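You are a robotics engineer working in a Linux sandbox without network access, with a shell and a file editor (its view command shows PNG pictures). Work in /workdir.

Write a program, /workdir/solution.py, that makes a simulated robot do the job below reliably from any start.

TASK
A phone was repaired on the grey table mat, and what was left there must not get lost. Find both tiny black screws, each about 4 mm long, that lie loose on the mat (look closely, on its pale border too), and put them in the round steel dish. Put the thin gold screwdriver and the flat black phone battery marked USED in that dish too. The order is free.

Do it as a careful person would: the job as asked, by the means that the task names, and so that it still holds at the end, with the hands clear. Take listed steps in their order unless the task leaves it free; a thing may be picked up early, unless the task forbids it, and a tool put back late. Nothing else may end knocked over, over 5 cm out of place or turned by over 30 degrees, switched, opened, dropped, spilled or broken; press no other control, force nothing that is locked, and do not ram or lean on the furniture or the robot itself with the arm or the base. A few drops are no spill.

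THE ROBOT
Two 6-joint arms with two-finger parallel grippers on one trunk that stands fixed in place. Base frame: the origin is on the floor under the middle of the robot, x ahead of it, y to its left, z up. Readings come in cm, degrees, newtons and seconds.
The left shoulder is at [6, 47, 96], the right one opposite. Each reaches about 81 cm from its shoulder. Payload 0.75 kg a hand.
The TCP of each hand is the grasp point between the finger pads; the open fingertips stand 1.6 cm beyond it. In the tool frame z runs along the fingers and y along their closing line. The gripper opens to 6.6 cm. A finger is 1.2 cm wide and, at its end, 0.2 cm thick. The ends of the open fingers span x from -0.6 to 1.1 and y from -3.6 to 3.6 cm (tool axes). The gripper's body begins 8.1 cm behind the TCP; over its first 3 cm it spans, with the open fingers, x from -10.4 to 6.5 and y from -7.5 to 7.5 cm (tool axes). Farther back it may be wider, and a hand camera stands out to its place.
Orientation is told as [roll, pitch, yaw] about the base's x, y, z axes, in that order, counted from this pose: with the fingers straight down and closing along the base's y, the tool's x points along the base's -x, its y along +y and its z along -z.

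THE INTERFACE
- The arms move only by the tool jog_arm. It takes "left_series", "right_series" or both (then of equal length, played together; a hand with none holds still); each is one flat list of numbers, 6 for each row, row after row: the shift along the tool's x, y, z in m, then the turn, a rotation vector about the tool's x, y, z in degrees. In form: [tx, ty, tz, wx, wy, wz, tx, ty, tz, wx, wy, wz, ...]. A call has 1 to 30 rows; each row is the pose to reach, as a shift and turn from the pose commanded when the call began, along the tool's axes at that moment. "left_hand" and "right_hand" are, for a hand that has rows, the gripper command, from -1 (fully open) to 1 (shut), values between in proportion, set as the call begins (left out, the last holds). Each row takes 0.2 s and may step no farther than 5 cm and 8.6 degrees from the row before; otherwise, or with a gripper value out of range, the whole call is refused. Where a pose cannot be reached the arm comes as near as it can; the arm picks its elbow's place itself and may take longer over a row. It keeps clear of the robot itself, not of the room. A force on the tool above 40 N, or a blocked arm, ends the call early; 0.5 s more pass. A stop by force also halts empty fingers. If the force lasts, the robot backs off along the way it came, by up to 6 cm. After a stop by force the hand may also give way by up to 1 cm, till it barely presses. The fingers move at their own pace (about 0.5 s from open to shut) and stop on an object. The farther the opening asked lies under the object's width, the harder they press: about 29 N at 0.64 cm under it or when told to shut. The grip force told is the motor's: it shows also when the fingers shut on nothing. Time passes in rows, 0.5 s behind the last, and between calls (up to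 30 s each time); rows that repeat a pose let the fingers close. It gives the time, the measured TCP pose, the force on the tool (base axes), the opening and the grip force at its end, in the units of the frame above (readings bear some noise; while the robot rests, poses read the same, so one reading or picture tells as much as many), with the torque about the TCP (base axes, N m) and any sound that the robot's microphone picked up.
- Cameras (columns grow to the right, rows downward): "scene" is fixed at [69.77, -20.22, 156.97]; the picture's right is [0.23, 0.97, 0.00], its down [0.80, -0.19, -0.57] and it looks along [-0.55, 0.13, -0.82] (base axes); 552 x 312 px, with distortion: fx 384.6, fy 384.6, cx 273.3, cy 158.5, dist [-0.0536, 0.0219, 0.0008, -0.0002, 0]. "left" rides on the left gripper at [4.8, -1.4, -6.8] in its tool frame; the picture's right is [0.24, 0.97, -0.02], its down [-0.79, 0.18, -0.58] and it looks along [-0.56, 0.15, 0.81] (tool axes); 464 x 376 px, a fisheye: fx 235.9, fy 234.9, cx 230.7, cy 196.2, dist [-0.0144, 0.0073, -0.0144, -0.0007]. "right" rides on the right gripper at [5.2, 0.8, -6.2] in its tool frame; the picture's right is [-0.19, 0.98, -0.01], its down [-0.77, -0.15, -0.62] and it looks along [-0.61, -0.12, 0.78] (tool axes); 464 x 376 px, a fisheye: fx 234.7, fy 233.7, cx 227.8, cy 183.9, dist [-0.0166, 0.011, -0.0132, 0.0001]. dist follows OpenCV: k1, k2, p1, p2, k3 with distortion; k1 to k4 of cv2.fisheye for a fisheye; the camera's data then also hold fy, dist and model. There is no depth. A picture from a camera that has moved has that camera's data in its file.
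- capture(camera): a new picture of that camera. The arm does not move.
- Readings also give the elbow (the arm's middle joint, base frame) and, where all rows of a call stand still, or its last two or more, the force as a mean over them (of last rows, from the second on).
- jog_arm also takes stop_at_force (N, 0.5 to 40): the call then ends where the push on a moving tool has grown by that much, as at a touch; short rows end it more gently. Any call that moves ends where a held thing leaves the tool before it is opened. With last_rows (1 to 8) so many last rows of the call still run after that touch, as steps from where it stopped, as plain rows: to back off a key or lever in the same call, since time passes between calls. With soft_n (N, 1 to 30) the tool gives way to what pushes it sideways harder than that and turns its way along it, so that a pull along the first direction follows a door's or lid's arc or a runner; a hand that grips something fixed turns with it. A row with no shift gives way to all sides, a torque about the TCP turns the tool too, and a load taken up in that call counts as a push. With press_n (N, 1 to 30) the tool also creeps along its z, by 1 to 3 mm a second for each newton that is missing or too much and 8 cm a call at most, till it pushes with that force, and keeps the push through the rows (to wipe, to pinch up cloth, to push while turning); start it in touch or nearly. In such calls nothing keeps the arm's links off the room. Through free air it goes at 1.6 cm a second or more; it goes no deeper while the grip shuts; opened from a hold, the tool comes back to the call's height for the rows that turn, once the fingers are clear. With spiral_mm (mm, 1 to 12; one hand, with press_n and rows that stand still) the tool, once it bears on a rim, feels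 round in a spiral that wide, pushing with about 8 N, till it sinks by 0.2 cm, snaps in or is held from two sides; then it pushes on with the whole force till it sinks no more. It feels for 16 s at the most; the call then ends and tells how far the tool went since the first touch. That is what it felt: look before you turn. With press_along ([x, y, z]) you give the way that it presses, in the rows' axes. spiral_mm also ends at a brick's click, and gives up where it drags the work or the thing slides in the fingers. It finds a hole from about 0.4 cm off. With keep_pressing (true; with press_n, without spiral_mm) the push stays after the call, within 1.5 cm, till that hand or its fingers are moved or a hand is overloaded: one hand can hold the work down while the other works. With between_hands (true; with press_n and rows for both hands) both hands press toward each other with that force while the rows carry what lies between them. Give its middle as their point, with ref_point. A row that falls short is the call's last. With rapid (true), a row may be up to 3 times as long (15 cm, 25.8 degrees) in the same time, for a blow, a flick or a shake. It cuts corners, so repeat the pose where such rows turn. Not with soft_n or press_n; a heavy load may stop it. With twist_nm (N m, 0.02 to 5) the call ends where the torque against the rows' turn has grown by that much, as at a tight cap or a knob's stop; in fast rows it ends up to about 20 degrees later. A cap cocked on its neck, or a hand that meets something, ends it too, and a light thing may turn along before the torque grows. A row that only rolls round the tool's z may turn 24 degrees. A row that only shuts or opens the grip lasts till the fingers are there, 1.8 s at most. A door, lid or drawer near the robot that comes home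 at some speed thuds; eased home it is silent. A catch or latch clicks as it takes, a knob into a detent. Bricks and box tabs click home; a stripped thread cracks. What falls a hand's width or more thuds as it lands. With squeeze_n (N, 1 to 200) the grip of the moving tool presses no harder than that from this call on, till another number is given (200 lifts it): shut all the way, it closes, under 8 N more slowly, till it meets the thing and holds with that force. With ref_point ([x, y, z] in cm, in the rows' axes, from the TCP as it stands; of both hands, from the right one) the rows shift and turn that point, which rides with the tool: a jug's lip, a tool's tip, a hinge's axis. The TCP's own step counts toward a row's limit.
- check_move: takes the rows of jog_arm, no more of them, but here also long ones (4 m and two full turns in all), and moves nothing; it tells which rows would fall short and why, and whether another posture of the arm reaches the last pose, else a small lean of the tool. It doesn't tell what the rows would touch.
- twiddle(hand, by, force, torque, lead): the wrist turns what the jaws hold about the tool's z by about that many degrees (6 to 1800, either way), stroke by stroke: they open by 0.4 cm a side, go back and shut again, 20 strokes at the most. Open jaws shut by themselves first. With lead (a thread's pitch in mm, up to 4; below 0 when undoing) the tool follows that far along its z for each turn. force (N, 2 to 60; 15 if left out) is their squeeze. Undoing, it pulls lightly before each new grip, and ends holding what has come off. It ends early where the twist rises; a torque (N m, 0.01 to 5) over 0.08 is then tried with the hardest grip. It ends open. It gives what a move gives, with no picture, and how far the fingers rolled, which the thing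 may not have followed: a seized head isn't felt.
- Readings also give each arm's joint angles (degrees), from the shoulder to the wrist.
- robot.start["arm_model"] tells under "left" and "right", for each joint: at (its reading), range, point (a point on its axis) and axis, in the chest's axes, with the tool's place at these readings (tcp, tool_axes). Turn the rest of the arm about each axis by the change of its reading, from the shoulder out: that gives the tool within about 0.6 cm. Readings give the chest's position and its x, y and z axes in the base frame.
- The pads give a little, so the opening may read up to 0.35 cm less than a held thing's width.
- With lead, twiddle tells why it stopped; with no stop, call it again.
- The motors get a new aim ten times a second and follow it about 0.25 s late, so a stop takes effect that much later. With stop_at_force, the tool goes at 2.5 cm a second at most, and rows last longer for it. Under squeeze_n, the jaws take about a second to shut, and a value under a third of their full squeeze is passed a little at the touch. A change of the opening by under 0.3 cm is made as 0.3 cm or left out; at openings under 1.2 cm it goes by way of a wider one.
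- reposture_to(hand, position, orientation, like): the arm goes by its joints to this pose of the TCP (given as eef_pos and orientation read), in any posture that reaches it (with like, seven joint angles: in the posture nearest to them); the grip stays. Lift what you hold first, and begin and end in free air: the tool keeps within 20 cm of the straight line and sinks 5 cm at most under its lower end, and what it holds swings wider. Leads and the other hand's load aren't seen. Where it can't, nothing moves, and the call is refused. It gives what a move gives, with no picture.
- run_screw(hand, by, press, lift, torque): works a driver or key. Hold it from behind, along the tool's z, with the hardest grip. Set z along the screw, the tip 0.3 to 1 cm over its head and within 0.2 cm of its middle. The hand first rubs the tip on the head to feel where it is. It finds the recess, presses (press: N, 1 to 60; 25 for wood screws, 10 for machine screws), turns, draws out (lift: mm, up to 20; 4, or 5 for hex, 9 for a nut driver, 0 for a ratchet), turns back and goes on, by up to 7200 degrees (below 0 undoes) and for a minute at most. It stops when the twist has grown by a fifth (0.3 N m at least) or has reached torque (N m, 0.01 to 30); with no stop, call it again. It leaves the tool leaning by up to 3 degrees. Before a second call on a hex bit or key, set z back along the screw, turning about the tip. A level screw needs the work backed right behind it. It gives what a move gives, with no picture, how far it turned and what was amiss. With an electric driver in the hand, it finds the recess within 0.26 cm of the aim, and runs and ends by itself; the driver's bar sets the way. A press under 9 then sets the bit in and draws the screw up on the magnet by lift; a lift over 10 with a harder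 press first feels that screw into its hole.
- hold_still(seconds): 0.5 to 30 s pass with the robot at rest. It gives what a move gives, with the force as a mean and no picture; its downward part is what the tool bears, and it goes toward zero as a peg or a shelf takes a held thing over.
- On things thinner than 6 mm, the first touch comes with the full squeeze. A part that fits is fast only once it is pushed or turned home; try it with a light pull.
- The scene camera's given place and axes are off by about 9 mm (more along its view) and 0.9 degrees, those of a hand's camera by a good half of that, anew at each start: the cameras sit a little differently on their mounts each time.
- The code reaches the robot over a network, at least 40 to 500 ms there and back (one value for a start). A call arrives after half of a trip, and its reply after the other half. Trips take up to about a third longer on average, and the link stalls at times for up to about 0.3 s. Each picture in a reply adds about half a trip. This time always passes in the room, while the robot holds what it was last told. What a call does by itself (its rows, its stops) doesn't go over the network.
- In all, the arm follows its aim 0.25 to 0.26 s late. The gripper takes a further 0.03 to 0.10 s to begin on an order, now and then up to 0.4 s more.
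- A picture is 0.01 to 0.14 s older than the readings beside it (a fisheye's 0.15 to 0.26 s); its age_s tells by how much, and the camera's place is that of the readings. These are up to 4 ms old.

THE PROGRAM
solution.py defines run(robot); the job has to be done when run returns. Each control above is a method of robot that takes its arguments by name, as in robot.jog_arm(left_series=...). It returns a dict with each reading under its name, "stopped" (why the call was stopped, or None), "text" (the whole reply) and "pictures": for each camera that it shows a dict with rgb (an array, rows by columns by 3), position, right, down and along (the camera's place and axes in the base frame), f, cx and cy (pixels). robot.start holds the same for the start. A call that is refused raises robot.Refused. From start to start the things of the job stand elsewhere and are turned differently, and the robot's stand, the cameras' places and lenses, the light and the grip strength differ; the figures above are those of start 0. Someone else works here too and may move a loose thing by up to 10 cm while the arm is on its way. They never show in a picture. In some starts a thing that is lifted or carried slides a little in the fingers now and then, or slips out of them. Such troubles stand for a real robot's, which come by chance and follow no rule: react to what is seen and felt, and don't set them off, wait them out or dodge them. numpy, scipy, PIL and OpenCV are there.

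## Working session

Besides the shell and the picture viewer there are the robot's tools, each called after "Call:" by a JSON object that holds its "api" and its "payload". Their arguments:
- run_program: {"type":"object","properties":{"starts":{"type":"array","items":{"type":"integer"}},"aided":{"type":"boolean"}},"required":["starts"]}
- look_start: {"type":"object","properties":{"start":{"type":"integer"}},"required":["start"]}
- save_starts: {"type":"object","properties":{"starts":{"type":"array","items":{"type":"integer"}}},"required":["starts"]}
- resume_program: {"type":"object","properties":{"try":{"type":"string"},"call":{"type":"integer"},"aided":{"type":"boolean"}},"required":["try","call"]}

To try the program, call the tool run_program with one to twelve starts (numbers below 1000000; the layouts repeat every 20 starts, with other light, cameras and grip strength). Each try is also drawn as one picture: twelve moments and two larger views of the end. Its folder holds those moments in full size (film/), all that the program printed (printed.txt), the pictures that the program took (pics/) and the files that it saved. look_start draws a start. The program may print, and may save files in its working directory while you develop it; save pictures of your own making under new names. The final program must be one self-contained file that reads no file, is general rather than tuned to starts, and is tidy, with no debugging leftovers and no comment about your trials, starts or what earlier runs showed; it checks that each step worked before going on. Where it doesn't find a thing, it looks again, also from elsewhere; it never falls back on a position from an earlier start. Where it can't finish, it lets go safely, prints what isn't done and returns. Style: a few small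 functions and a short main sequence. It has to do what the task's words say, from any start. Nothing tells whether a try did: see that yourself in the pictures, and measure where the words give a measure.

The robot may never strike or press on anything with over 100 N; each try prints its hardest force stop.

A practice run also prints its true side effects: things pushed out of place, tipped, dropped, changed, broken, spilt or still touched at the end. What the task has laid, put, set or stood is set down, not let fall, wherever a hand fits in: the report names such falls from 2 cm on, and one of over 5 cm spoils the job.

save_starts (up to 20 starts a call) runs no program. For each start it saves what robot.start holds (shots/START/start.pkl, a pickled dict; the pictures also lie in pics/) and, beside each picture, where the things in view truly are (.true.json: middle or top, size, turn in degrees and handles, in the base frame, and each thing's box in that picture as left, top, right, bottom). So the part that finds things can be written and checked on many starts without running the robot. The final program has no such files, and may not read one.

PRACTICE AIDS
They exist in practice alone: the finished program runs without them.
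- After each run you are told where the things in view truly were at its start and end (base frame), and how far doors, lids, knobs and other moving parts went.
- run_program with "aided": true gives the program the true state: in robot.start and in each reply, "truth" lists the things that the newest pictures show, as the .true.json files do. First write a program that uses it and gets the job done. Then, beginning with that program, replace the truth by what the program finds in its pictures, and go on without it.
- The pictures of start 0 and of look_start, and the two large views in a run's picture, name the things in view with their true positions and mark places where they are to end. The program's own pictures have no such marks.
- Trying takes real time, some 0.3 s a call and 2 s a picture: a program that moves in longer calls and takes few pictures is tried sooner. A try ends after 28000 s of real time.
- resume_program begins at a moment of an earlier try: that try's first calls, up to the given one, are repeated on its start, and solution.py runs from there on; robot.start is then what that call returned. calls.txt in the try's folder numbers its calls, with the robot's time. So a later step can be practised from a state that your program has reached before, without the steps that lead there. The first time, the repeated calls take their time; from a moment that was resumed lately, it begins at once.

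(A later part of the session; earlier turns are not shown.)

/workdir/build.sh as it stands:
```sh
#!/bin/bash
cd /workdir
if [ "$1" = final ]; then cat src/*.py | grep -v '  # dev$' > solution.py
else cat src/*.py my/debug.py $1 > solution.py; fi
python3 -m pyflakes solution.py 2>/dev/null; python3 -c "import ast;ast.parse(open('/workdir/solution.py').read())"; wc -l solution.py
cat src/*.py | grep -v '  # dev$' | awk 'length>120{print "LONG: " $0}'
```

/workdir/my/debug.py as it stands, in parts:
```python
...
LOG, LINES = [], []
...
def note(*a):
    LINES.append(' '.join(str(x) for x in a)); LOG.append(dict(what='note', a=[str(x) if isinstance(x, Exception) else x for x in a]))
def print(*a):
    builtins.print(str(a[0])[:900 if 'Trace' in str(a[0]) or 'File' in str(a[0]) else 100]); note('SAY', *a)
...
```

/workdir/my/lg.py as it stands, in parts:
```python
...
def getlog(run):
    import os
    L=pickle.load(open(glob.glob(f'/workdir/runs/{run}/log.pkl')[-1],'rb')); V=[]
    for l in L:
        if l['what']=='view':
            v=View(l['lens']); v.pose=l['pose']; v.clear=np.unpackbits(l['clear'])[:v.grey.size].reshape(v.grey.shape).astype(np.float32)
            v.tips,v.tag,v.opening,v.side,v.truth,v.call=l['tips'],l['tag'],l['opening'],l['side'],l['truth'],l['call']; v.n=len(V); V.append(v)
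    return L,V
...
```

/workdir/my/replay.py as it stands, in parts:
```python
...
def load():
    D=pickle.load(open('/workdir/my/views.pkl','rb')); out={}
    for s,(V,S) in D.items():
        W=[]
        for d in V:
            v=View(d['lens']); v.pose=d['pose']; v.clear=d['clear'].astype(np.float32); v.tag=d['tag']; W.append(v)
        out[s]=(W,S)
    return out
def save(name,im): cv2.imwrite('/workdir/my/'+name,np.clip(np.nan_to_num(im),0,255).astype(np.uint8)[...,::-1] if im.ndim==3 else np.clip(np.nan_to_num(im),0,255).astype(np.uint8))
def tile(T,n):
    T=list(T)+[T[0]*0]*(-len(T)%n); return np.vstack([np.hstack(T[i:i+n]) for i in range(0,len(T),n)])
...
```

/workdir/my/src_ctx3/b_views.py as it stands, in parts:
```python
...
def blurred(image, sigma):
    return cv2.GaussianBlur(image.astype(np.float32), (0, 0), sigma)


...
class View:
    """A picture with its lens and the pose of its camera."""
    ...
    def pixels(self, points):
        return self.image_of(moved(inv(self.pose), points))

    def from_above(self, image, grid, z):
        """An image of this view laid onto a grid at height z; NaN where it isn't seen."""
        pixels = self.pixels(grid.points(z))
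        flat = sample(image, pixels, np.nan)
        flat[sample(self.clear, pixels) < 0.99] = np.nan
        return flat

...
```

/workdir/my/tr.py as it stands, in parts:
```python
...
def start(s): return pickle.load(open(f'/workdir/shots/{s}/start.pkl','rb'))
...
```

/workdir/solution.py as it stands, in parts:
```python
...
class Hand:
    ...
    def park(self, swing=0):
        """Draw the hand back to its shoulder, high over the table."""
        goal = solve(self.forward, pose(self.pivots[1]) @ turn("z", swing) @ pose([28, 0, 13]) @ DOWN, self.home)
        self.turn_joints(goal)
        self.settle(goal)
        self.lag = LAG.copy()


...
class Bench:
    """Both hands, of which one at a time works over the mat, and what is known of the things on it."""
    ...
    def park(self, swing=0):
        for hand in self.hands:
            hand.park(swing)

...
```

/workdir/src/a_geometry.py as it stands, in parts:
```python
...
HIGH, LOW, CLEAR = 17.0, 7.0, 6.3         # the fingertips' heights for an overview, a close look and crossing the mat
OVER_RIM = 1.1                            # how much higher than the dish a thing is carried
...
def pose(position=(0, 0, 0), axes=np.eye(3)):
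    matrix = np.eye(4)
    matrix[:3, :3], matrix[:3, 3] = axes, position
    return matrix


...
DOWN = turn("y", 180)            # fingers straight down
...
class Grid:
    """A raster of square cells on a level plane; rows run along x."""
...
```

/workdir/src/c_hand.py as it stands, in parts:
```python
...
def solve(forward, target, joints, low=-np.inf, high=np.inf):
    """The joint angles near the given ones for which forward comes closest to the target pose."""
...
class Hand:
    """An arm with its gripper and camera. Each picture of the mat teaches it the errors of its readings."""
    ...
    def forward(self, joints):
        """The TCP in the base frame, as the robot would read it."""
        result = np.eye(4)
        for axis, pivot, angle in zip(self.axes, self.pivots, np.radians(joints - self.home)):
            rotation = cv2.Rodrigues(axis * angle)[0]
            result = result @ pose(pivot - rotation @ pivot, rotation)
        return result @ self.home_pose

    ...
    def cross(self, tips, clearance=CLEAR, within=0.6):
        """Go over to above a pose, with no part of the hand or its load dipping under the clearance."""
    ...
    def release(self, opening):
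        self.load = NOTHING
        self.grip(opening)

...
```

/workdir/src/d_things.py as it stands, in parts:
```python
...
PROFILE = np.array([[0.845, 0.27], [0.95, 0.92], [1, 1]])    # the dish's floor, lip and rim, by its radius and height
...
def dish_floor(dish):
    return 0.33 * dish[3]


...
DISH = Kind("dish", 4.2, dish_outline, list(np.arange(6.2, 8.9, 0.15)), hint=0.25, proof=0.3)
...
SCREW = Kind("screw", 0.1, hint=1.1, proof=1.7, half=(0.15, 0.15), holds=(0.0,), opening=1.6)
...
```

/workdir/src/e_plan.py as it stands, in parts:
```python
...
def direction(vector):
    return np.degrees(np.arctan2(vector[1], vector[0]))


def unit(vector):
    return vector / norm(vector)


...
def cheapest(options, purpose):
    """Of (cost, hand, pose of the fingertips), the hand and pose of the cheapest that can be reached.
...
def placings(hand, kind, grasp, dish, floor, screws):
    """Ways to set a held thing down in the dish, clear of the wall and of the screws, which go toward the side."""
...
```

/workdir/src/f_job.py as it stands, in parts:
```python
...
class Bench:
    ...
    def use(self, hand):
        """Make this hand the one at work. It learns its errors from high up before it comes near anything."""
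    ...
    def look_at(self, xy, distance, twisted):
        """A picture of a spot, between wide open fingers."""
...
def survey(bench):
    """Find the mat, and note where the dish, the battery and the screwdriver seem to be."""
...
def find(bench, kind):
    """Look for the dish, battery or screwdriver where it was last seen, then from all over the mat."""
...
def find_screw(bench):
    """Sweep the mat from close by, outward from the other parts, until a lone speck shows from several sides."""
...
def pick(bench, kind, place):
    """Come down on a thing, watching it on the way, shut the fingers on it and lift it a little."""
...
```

```bash
cd /workdir && cat my/replay.py && cat > my/t40.py <<'E'
from replay import *
import pickle,os
np.set_printoptions(suppress=True,linewidth=200,precision=1)
class R:
    Refused=RuntimeError
    def __init__(s,n): s.start=pickle.load(open(f'/workdir/shots/{n}/start.pkl','rb'))
for n in [55]+list(range(40)):
    r=R(n)
    for side in ('right','left'):
        h=Hand(r,side)
        goal = solve(h.forward, pose(h.pivots[1]) @ pose([28, 0, 13]) @ DOWN, h.home)
        if n==55 or h.joints[2]<58: print(n,side,h.joints,h.forward(h.joints)[:3,3],'->',goal,h.forward(goal)[:3,3])
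E
cd my && python3 t40.py
```

```text
import glob,pickle,tr,time
exec(''.join(open(f).read() for f in sorted(glob.glob('/workdir/src/*.py'))))
NOTES=[]
def note(*a): NOTES.append(a)
np.set_printoptions(suppress=True,linewidth=200)
class Fake:
    def __init__(s,start): s.start=start
    def capture(s,camera): return {'pictures':{camera:s.pic}}
def survey_views(s,verbose=False):
    st=tr.start(s); c,R=tr.matframe(tr.truth(s)); rb=Fake(st)
    L=pickle.load(open(f'/workdir/runs/005_start{s}/log.pkl','rb')); H={}; V=[]
    for l in L:
        k=l['side']
        if k not in H:
            h=H[k]=Hand(rb,k); h.mat=pose(c,R); rb.pic=st['pictures'][k]; v=h.look(); ok=h.find_fingers(v); v.tag='start'; V.append(v)
            if verbose: print(k,ok,v.matched,end=': ')
        h=H[k]; h.read(l['r']); rb.pic=l['pic']; before=h.tips(); v=h.look(); v.tag=l['tag']; V.append(v)
        if verbose: print(v.matched,'%.2f'%norm(twist(inv(before)@h.tips())[:3]),end=', ')
    S={tuple(t['centre']) for l in L for t in l['truth'] if t['name']=='tiny screw'}
    return V,(np.array(list(S)).reshape(-1,3)-c)@R
SS=[1,2,3,4,5,6,7,8,9,12,13,16]
def load():
    D=pickle.load(open('/workdir/my/views.pkl','rb')); out={}
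    for s,(V,S) in D.items():
        W=[]
        for d in V:
            v=View(d['lens']); v.pose=d['pose']; v.clear=d['clear'].astype(np.float32); v.tag=d['tag']; W.append(v)
        out[s]=(W,S)
    return out
def save(name,im): cv2.imwrite('/workdir/my/'+name,np.clip(np.nan_to_num(im),0,255).astype(np.uint8)[...,::-1] if im.ndim==3 else np.clip(np.nan_to_num(im),0,255).astype(np.uint8))
def tile(T,n):
    T=list(T)+[T[0]*0]*(-len(T)%n); return np.vstack([np.hstack(T[i:i+n]) for i in range(0,len(T),n)])
if __name__=='__main__':
    D={}
    for s in SS:
        V,S=survey_views(s,True); print()
        D[s]=([dict(lens=v.lens,pose=v.pose,clear=v.clear>0,tag=v.tag) for v in V],S)
    pickle.dump(D,open('views.pkl','wb'))
    T=[];U=[];W=[]
    for s,(V,S) in load().items():
        th=tr.truth(s); c,R=tr.matframe(th)
        for n,half,z,out in (('used phone battery',5,.35,T),('precision screwdriver',7,.45,U),('steel parts dish',10,4.2,W)):
            p=(np.array(th[n]['centre'])-c)@R; g=Grid(p[:2]-half,p[:2]+half-1e-6,half/60)
            ims=[v.from_above(v.rgb,g,z) for v in V]
            out.append(min(zip(ims,V),key=lambda a:np.isnan(a[0]).mean()*60+norm(a[1].pose[:3,3]-p))[0])
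    save('a.png',tile(T+U+W,12))
55 right [  6.1 -23.6 113.7   0.   90.4   6. ] [ 29.2 -44.5 105.9] -> [  0.  -14.8 100.1   0.   94.7  -0. ] [ 34. -47. 109.]
55 left [ 65.4  46.9  29.6   0.2 104.4  65.3] [28.8 -2.9 99.2] -> [  0.  -14.8 100.1  -0.   94.7  -0. ] [ 34.  47. 109.]
0 left [ 61.8  27.8  48.    0.2 105.   61.8] [ 28.6   4.6 107.1] -> [  0.  -14.8 100.1   0.   94.7  -0. ] [ 34.  47. 109.]
7 left [53.9 27.4 55.5 -0.  98.  53.8] [ 34.6   7.8 103.6] -> [ -0.  -14.8 100.1  -0.   94.7  -0. ] [ 34.  47. 109.]
11 left [ 54.3  29.4  51.3   0.  100.2  54.1] [ 34.7   7.1 104.1] -> [  0.  -14.8 100.1  -0.   94.7  -0. ] [ 34.  47. 109.]
12 left [ 64.6  43.1  33.    0.  104.9  64.5] [ 29.   -1.4 101.1] -> [  0.  -14.7 100.1  -0.   94.7  -0. ] [ 34.  47. 109.]
13 left [54.2 27.9 57.  -0.1 95.8 54.3] [ 34.6   7.3 102.4] -> [  0.  -14.8 100.1   0.   94.7  -0. ] [ 34.  47. 109.]
15 left [ 65.5  47.4  28.7   0.2 104.9  65.4] [28.8 -3.  99.2] -> [  0.  -14.8 100.1  -0.   94.7  -0. ] [ 34.  47. 109.]
18 left [ 62.5  32.5  41.4   0.  107.1  62.4] [ 28.9   3.  106.5] -> [ -0.  -14.8 100.1  -0.   94.7  -0.1] [ 34.  47. 109.]
19 left [ 62.4  30.1  47.5  -0.  103.2  62.3] [ 28.8   3.4 105.4] -> [  0.  -14.8 100.1   0.   94.7  -0. ] [ 34.  47. 109.]
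20 left [ 63.6  37.4  38.7   0.2 104.8  63.5] [ 28.9   0.6 103.4] -> [ -0.  -14.8 100.1   0.   94.7  -0.1] [ 34.  47. 109.]
30 left [54.5 29.6 57.7 -0.  93.6 54.4] [ 34.8   6.6 100.6] -> [  0.  -14.8 100.1   0.   94.7  -0. ] [ 34.  47. 109.]
36 right [ 65.7  51.3  20.6   0.1 109.   65.5] [28.8  3.4 99.5] -> [  0.  -14.8 100.1   0.   94.7  -0. ] [ 34. -47. 109.]
38 left [ 62.8  32.5  46.    0.  102.4  62.7] [ 28.9   2.3 104.1] -> [ -0.  -14.7 100.1   0.   94.7  -0.1] [ 34.  47. 109.]
39 left [55.6 34.7 49.3 -0.  96.9 55.4] [ 35.1   4.5 100.5] -> [ -0.  -14.8 100.1  -0.   94.7  -0.1] [ 34.  47. 109.]
```

```bash
cd /workdir && cp -r src my/src_ctx4 && cp solution.py my/final_ctx4.py && cat > my/x3.py <<'E'

def _run(robot):
    bench = Bench(robot)
    for hand in bench.hands:
        note(hand.side, hand.joints.round(1))
        for _ in range(4):
            try:
                hand.park(); break
            except Stopped as e: print(e)
E
./build.sh my/x3.py
```

```text
1128 solution.py
```

Call:
{"api": "run_program", "payload": {"starts": [55,36], "aided": true}}

```text
start 55: the program ran to its end; ended at 28 s after 16 calls; force stops 0; side effects: none; picture: runs/021_start55/film.png
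truly, at the start (base frame, cm): steel parts dish middle [50.8, -59.1, 78.6], turned -86.0 degrees; precision screwdriver middle [64.5, -44.3, 76.7], turned -136.0 degrees; used phone battery middle [40.9, -72.3, 76.5], turned -125.0 degrees
truly, at the end (base frame, cm): steel parts dish middle [50.8, -59.1, 78.6], turned -86.0 degrees; precision screwdriver middle [64.5, -44.3, 76.7], turned -136.0 degrees; used phone battery middle [40.9, -72.3, 76.5], turned -125.0 degrees

start 36: the program ran to its end; ended at 37 s after 20 calls; force stops 0; side effects: none; picture: runs/021_start36/film.png
truly, at the start (base frame, cm): steel parts dish middle [50.1, 54.9, 78.9], turned 53.0 degrees; precision screwdriver middle [40.7, 63.7, 77.0], turned 175.0 degrees; used phone battery middle [64.8, 51.6, 76.8], turned -31.0 degrees
truly, at the end (base frame, cm): steel parts dish middle [50.1, 54.9, 78.9], turned 53.0 degrees; precision screwdriver middle [40.7, 63.7, 77.0], turned 175.0 degrees; used phone battery middle [64.8, 51.6, 76.8], turned -31.0 degrees; table mat middle [56.1, 65.8, 76.5], turned -46.0 degrees
```

```bash
cd /workdir && cat runs/021_start55/trace.txt runs/021_start36/trace.txt; cat runs/021_start55/calls.txt | head -8
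```

```text
right [  6.1 -23.6 113.7   0.   90.4   6. ]
    call1 t2 r n6 [ 33.57 -47.1  107.42] tilt 0 lag [ 0.02  0.32 -0.18 -0.15 -0.29  0.08] el 100 fz -7.4 F 12 op 6.6 
left [ 65.4  46.9  29.6   0.2 104.4  65.3]
    call3 t4 l n7 [ 31.99   1.43 102.66] tilt 0 lag [-0.01 -1.21 -0.32 -0.31  0.48 -0.11] el 30 fz 9.8 F 37 op 6.6 
    call4 t6 l n5 [32.31  0.8  99.56] tilt 1 lag [ 0.25  0.76  0.14 -0.36  0.01 -0.08] el 36 fz -3.9 F 17 op 6.6 
    call5 t8 l n6 [ 34.69   4.31 102.87] tilt 1 lag [ 0.08 -1.14 -0.73 -0.44  0.74 -0.03] el 36 fz 4.8 F 24 op 6.6 
    call6 t9 l n4 [ 34.99   3.9  101.18] tilt 0 lag [ 0.34  0.79  0.81 -0.4  -0.36  0.05] el 39 fz 9.1 F 11 op 6.6 
    call7 t11 l n6 [ 36.84   7.67 104.55] tilt 0 lag [ 0.06 -0.99 -0.96 -0.26  1.05 -0.08] el 40 fz 7.1 F 27 op 6.6 
    call8 t13 l n5 [ 37.21   7.28 101.95] tilt 1 lag [ 0.19  0.92  0.1  -0.31  0.02  0.  ] el 45 fz 1.7 F 5 op 6.6 
    call9 t14 l n6 [ 38.64  10.97 105.38] tilt 0 lag [ 0.02 -0.93 -0.7  -0.33  0.87 -0.27] el 45 fz 10.3 F 32 op 6.6 
    call10 t16 l n5 [ 38.87  10.69 102.83] tilt 1 lag [ 0.11  0.97 -0.55 -0.57  0.3  -0.3 ] el 50 fz 9.4 F 15 op 6.6 
    call11 t18 l n6 [ 40.16  14.6  106.14] tilt 1 lag [ 0.33 -0.74 -0.95 -0.72  1.02  0.18] el 50 fz 9.5 F 31 op 6.6 
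    call12 t19 l n4 [ 40.43  14.24 104.37] tilt 0 lag [ 0.35  1.1  -0.06 -0.64  0.16  0.28] el 53 fz 8.9 F 10 op 6.6 
    call13 t21 l n6 [ 41.08  18.24 107.48] tilt 1 lag [ 0.37 -0.83 -0.8  -0.78  0.93  0.23] el 53 fz 8.1 F 26 op 6.6 
    call14 t22 l n5 [ 41.48  17.97 105.08] tilt 1 lag [ 0.46  1.02 -0.14 -0.71  0.14  0.39] el 58 fz 7.9 F 10 op 6.6 
    call15 t27 l n19 [ 33.7   47.44 107.32] tilt 1 lag [ 1.8  -1.31  0.31 -1.49 -0.36  1.65] el 100 fz 9.0 F 17 op 6.6 
right [ 65.7  51.3  20.6   0.1 109.   65.5]
    call1 t2 r n7 [ 31.53  -0.59 102.84] tilt 0 lag [-0.24 -1.59  0.48 -0.   -0.22 -0.32] el 20 fz 2.1 F 18 op 6.61 
    call2 t4 r n5 [32.08  0.18 99.52] tilt 1 lag [-0.13  0.69 -0.23 -0.04 -0.01 -0.27] el 27 fz 4.9 F 8 op 6.61 
    call3 t6 r n6 [ 34.22  -2.75 102.85] tilt 0 lag [-0.18 -1.62  0.37 -0.14  0.07 -0.29] el 27 fz 8.2 F 31 op 6.61 
    call4 t7 r n4 [ 34.58  -2.38 100.56] tilt 1 lag [-0.06  0.62 -0.88 -0.17  0.52 -0.28] el 32 fz 9.1 F 20 op 6.61 
    call5 t9 r n6 [ 36.33  -5.67 103.66] tilt 1 lag [-0.03 -1.44 -0.37 -0.4   0.21 -0.26] el 33 fz -3.7 F 9 op 6.61 
    call6 t11 r n4 [ 36.66  -5.22 102.65] tilt 0 lag [ 0.01  0.57  0.56 -0.51 -0.47 -0.24] el 35 fz 7.0 F 8 op 6.61 
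    call7 t12 r n6 [ 38.15  -8.91 106.03] tilt 0 lag [ 0.17 -0.99 -0.63 -0.59  0.77  0.02] el 35 fz 11.1 F 33 op 6.61 
    call8 t14 r n5 [ 38.63  -8.31 103.3 ] tilt 0 lag [ 0.29  1.02 -0.54 -0.49  0.36  0.13] el 41 fz 2.2 F 3 op 6.61 
    call9 t16 r n6 [ 39.66 -11.87 105.84] tilt 1 lag [ 0.05 -1.09 -1.17 -0.41  0.65 -0.26] el 41 fz -5.6 F 7 op 6.61 
    call10 t18 r n4 [ 40.1  -11.42 104.26] tilt 0 lag [ 0.11  1.   -0.44 -0.51  0.22  0.19] el 45 fz -1.6 F 9 op 6.61 
    call11 t20 r n6 [ 40.79 -15.02 107.24] tilt 1 lag [ 0.09 -1.49 -0.23 -0.68 -0.1   0.  ] el 44 fz -7.8 F 8 op 6.61 
    call12 t21 r n5 [ 41.36 -14.67 105.08] tilt 1 lag [ 0.23  0.66  0.04 -0.72 -0.2   0.26] el 49 fz 6.9 F 10 op 6.61 
    call13 t23 r n6 [ 41.8  -18.34 108.68] tilt 0 lag [ 0.24 -0.96 -0.44 -0.74  0.66 -0.02] el 49 fz 8.5 F 26 op 6.61 
    call14 t25 r n5 [ 42.33 -18.03 106.07] tilt 0 lag [ 0.54  1.06 -0.08 -0.88  0.16  0.11] el 53 fz 7.3 F 8 op 6.61 
    call15 t27 r n6 [ 42.33 -21.64 108.97] tilt 0 lag [ 0.45 -1.12 -0.4  -1.09  0.53  0.2 ] el 53 fz 3.6 F 17 op 6.61 
    call16 t28 r n5 [ 42.85 -21.52 106.57] tilt 0 lag [ 0.77  1.05 -0.29 -0.9   0.13  0.47] el 58 fz 8.3 F 10 op 6.61 
    call17 t32 r n17 [ 33.53 -47.29 107.51] tilt 1 lag [ 1.3  -0.83 -0.16 -1.43 -0.05  1.18] el 100 fz 8.1 F 16 op 6.61 
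left [ 18.8 -27.4 107.3   0.  100.4  18.7]
    call19 t36 l n9 [ 33.54  47.15 107.29] tilt 0 lag [ 0.05  0.3  -0.45 -0.05 -0.5   0.02] el 100 fz -6.2 F 12 op 6.61 
1 1.8 s jog_arm
2 2.5 s reposture_to
3 4.5 s jog_arm
4 6.1 s jog_arm
5 8.0 s jog_arm
6 9.3 s jog_arm
7 11.1 s jog_arm
8 12.7 s jog_arm
```

View /workdir/runs/019_start59/film.png

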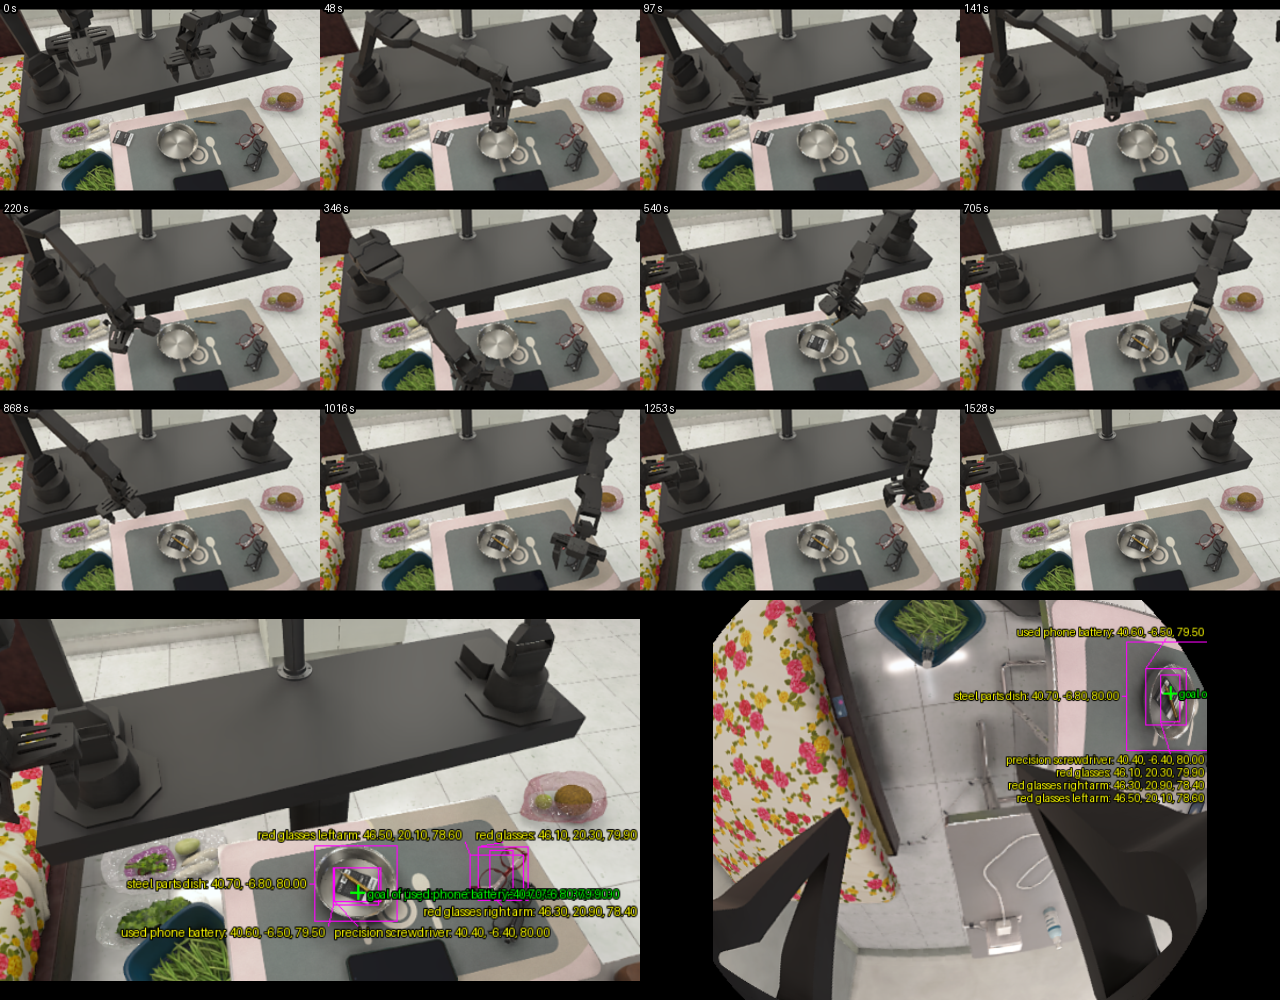

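```bash
cd /workdir && python3 - <<'E'
import json,glob,numpy as np
for f in sorted(glob.glob('runs/019_start59/pics/*.json')):
    d=json.load(open(f)); p=np.array(d['position']); a=np.array(d['along'])
    if np.linalg.norm(p[:2]-[40.8,-6.9])<7: print(f.split('/')[-1][:-5],p.round(0).tolist(),end='; ')
E
echo; grep -n reposture runs/019_start59/calls.txt | head -5
```

```text
031_right [35.0, -6.0, 99.0]; 034_right [36.0, -12.0, 99.0]; 083_right [35.0, -6.0, 99.0]; 085_right [37.0, -12.0, 99.0]; 161_right [37.0, -13.0, 93.0]; 174_right [42.0, -14.0, 93.0]; 183_right [37.0, -7.0, 92.0]; 185_right [41.0, -8.0, 92.0]; 202_right [45.0, -9.0, 90.0]; 331_right [37.0, -9.0, 91.0]; 348_right [37.0, -9.0, 91.0]; 351_right [37.0, -9.0, 94.0]; 392_left [37.0, -8.0, 94.0]; 412_left [36.0, -8.0, 92.0]; 415_left [36.0, -8.0, 95.0]; 434_right [36.0, -8.0, 93.0]; 454_right [40.0, -9.0, 93.0]; 465_right [39.0, -3.0, 92.0]; 467_right [44.0, -10.0, 93.0]; 480_right [43.0, -4.0, 92.0]; 596_right [35.0, -10.0, 93.0]; 609_right [40.0, -10.0, 93.0]; 615_right [34.0, -4.0, 92.0]; 617_right [39.0, -5.0, 92.0]; 619_right [44.0, -12.0, 92.0]; 633_right [43.0, -6.0, 91.0]; 743_right [37.0, -13.0, 93.0]; 761_right [37.0, -7.0, 92.0]; 764_right [41.0, -8.0, 92.0]; 781_right [45.0, -9.0, 91.0]; 893_right [35.0, -7.0, 93.0]; 912_right [40.0, -8.0, 93.0]; 922_right [39.0, -3.0, 92.0]; 924_right [44.0, -10.0, 92.0]; 936_right [43.0, -4.0, 92.0]; 
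7:7 9.0 s reposture_to
17:17 28.5 s reposture_to
59:59 109.7 s reposture_to
174:174 266.9 s reposture_to
214:214 330.6 s reposture_to
```

```bash
cd /workdir && cat > my/dv.py <<'E'
"""dv.py RUN x y z first last: crops of the dish from the pictures that look at it from close by"""
from replay import *
import sys,json,os
def dishviews(run,c,lo=0,hi=1e9,far=19):
    out=[]
    for f in sorted(glob.glob(f'/workdir/runs/{run}/pics/*t.json'),key=lambda f:int(os.path.basename(f).split('_')[0])):
        n=int(os.path.basename(f).split('_')[0]); d=json.load(open(f)); p=np.array(d['position'])
        if lo<=n<=hi and norm(p-c)<far and unit(c-p)@d['along']>0.8:
            d['rgb']=cv2.imread(f[:-4]+'png')[...,::-1]; d.setdefault('f',d.get('fx')); v=View(d); v.n=n; out.append(v)
    return out
def dcrop(v,c,size=400,text=''):
    half=v.lens['f']*np.arctan(7.5/norm(v.pose[:3,3]-c)); m=v.pixels(c); k=size/2/half
    im=cv2.warpAffine(v.rgb,np.array([[k,0,size/2-m[0]*k],[0,k,size/2-m[1]*k]]),(size,size),flags=cv2.INTER_CUBIC)
    im=np.ascontiguousarray(255*(np.clip(im,0,255)/max(np.percentile(im,99.5),1))**.8,np.float32)
    return cv2.putText(im,f'{text} {v.n}',(2,14),0,.5,(255,255,0))
if __name__=='__main__':
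    c=np.array(sys.argv[2:5],float); V=dishviews(sys.argv[1],c,int(sys.argv[5]),int(sys.argv[6])); print([v.n for v in V])
    save('a.png',tile([dcrop(v,c) for v in V[-9:]],3))
E
cd my && python3 dv.py 019_start59 40.8 -6.9 79.3 60 352
```

```text
[127, 143, 146, 159, 161, 174, 294, 296, 331, 348, 351]
```

View /workdir/my/a.png

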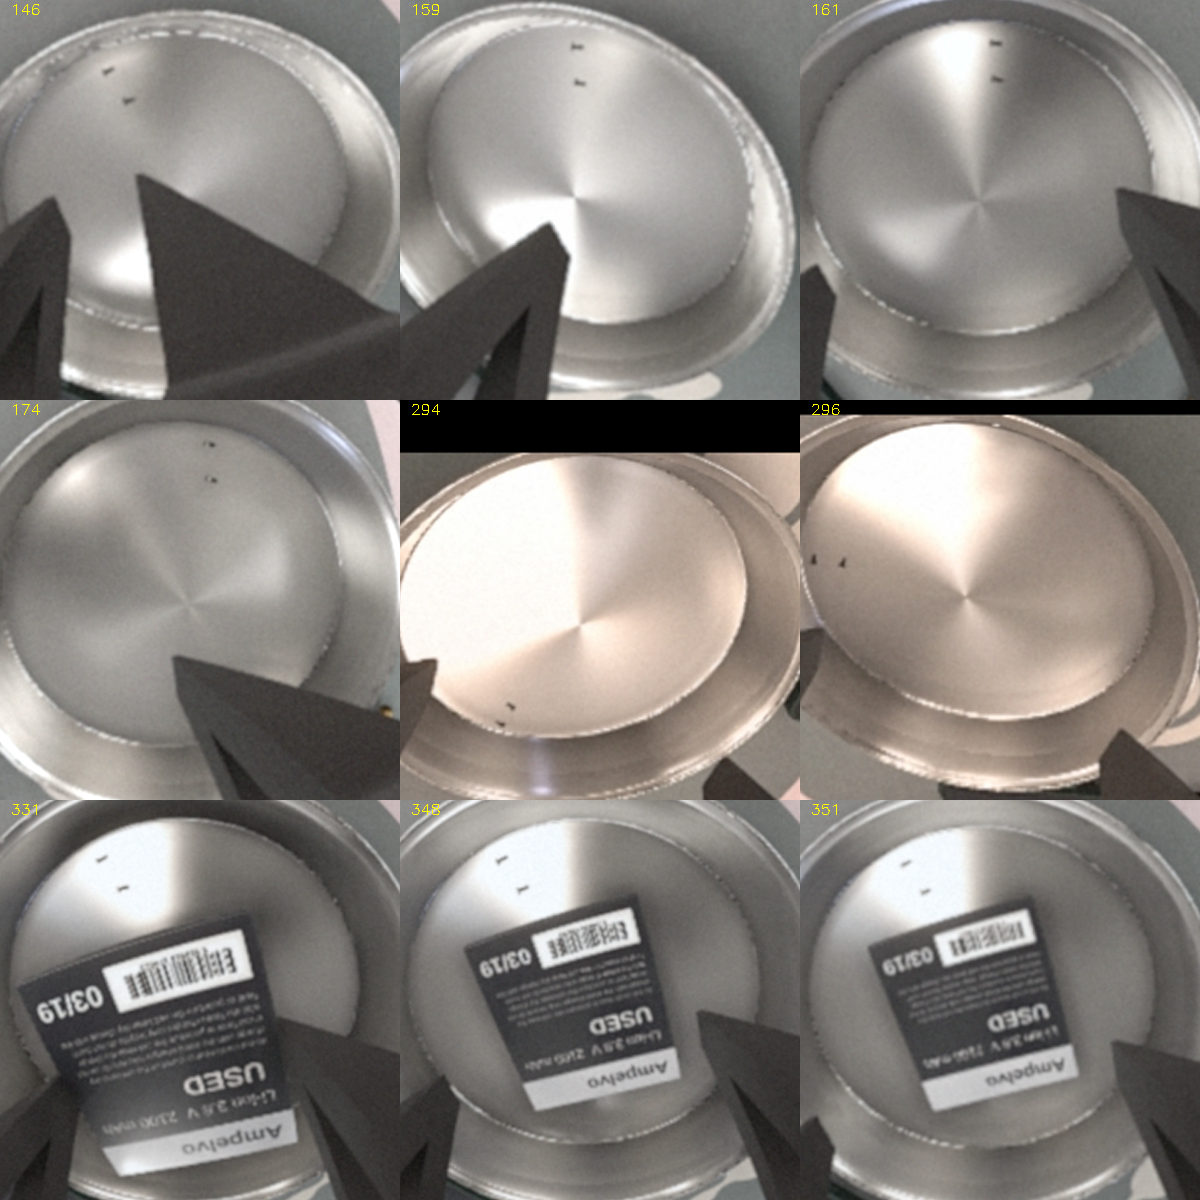

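```bash
cd /workdir/my && cat > t41.py <<'E'
from lg import *
import os,sys
def ring(r,w=1): return np.uint8(np.abs(np.hypot(*np.mgrid[-r-2:r+3, -r-2:r+3]) - r) < w)
def dots(view,grid,z,r):
    flat=view.from_above(blurred(view.rgb.mean(axis=2),0.5),grid,z)
    seen=cv2.erode(np.uint8(np.isfinite(flat)),np.ones((2*r+7,)*2)); flat=blurred(np.nan_to_num(flat),1.0)+20
    return np.array([(1-flat/cv2.erode(flat,ring(r)))*seen,seen])
for d in sorted(glob.glob('/workdir/runs/01[48]_*')):
    run=os.path.basename(d); L,V=getlog(run); N=[l['a'] for l in L if l['what']=='note']
    E=[a for a in N if a[0]=='END']
    if not E: continue
    dish,S=E[0][1],E[0][2]; g=Grid(dish[:2]-9,dish[:2]+9,.07); z=dish_floor(dish)+.1
    W=[v for v in V if v.tag=='end']; line=run
    for r in (4,5):
        m=sum(dots(v,g,z,r) for v in W); sc=m[0]/(m[1]+.5); off=norm(g.xy-dish[:2],axis=2)
        at=[float(sc[norm(g.xy-s,axis=2)<.5].max().round(2)) for s in S]
        for s in S: sc[norm(g.xy-s,axis=2)<.6]=0
        R=PROFILE[0,0]*dish[2]
        line+=f' | r{r} screws {at} edge {sc[(off>R-.5)&(off<R+.2)].max():.3f} rest {sc[off<R-.5].max():.3f}'
    print(line)
E
python3 t41.py
```

```text
014_start40 | r4 screws [0.05999999865889549] edge 0.063 rest 0.089 | r5 screws [0.05000000074505806] edge 0.065 rest 0.095
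014_start42 | r4 screws [0.14000000059604645, 0.05000000074505806] edge 0.022 rest 0.090 | r5 screws [0.11999999731779099, 0.03999999910593033] edge 0.027 rest 0.076
014_start46 | r4 screws [0.25, -0.019999999552965164] edge 0.018 rest 0.090 | r5 screws [0.23999999463558197, -0.029999999329447746] edge 0.003 rest 0.133
014_start48 | r4 screws [0.0, 0.029999999329447746] edge 0.015 rest 0.085 | r5 screws [-0.0, 0.03999999910593033] edge 0.012 rest 0.082
014_start50 | r4 screws [0.15000000596046448, 0.029999999329447746] edge 0.016 rest 0.108 | r5 screws [0.20000000298023224, 0.03999999910593033] edge 0.010 rest 0.112
014_start51 | r4 screws [0.09000000357627869, -0.029999999329447746] edge 0.048 rest 0.066 | r5 screws [0.09000000357627869, -0.019999999552965164] edge 0.042 rest 0.081
014_start56 | r4 screws [0.03999999910593033, -0.019999999552965164] edge 0.030 rest 0.223 | r5 screws [0.0, -0.029999999329447746] edge 0.027 rest 0.226
014_start58 | r4 screws [0.07000000029802322, 0.10000000149011612] edge 0.041 rest 0.056 | r5 screws [0.07999999821186066, 0.10000000149011612] edge 0.083 rest 0.077
018_start41 | r4 screws [0.09000000357627869, 0.09000000357627869] edge 0.016 rest 0.079 | r5 screws [0.12999999523162842, 0.12999999523162842] edge 0.011 rest 0.086
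018_start43 | r4 screws [0.09000000357627869, -0.0] edge 0.014 rest 0.117 | r5 screws [0.10000000149011612, -0.029999999329447746] edge 0.018 rest 0.124
018_start44 | r4 screws [0.23000000417232513, 0.1599999964237213] edge 0.010 rest 0.104 | r5 screws [0.27000001072883606, 0.20000000298023224] edge 0.007 rest 0.118
018_start45 | r4 screws [0.07999999821186066, -0.009999999776482582] edge 0.029 rest 0.061 | r5 screws [0.11999999731779099, 0.019999999552965164] edge 0.034 rest 0.093
018_start47 | r4 screws [0.10000000149011612, 0.10999999940395355] edge 0.016 rest 0.044 | r5 screws [0.14000000059604645, 0.15000000596046448] edge 0.013 rest 0.048
018_start49 | r4 screws [0.12999999523162842, 0.09000000357627869] edge 0.029 rest 0.079 | r5 screws [0.20999999344348907, 0.11999999731779099] edge 0.021 rest 0.105
018_start52 | r4 screws [0.10999999940395355, -0.0] edge 0.013 rest 0.064 | r5 screws [0.15000000596046448, 0.019999999552965164] edge 0.006 rest 0.081
018_start60 | r4 screws [0.12999999523162842, 0.12999999523162842] edge 0.012 rest 0.175 | r5 screws [0.18000000715255737, 0.18000000715255737] edge 0.014 rest 0.221
```

```bash
cd /workdir && cat > my/x4.py <<'E'

def _run(robot):
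    bench = Bench(robot); survey(bench); bench.dish = dish = find(bench, DISH)
    rng = np.random.default_rng(int(abs(dish[0]) * 1000))
    for k in range(2):
        pick(bench, SCREW, find_screw(bench)); hand = bench.hand
        tips = cheapest(placings(hand, SCREW, bench.grasp, dish, dish_floor(dish), []), "x")[1]
        a = np.radians(direction(tips[:2, 3] - dish[:2]) + (-1) ** k * rng.uniform(15, 80))
        tips[:2, 3] = dish[:2] + (dish[2] * 0.845 - rng.uniform(0, 1.2)) * np.array([np.cos(a), np.sin(a)])
        hand.cross(tips, dish[3] + OVER_RIM, within=0.4); hand.release(1.6)
    for name, twisted, off in [('c', -50, 0), ('c', 20, 0), ('c', 70, 0), ('r', -50, 3), ('r', 20, 3j), ('r', -15, -3), ('r', 50, -3j)]:
        with suppress(NoWay):
            bench.look_at(dish[:2] + [np.real(off), np.imag(off)], LOW, twisted); LOG[-1]['tag'] = name
    with suppress(Trouble):
        bench.use(bench.hands[1])
        for twisted in (-50, 20):
            bench.look_at(dish, LOW, twisted); LOG[-1]['tag'] = 'o'
    note('END', dish, [])
E
./build.sh my/x4.py
```

```text
1137 solution.py
```

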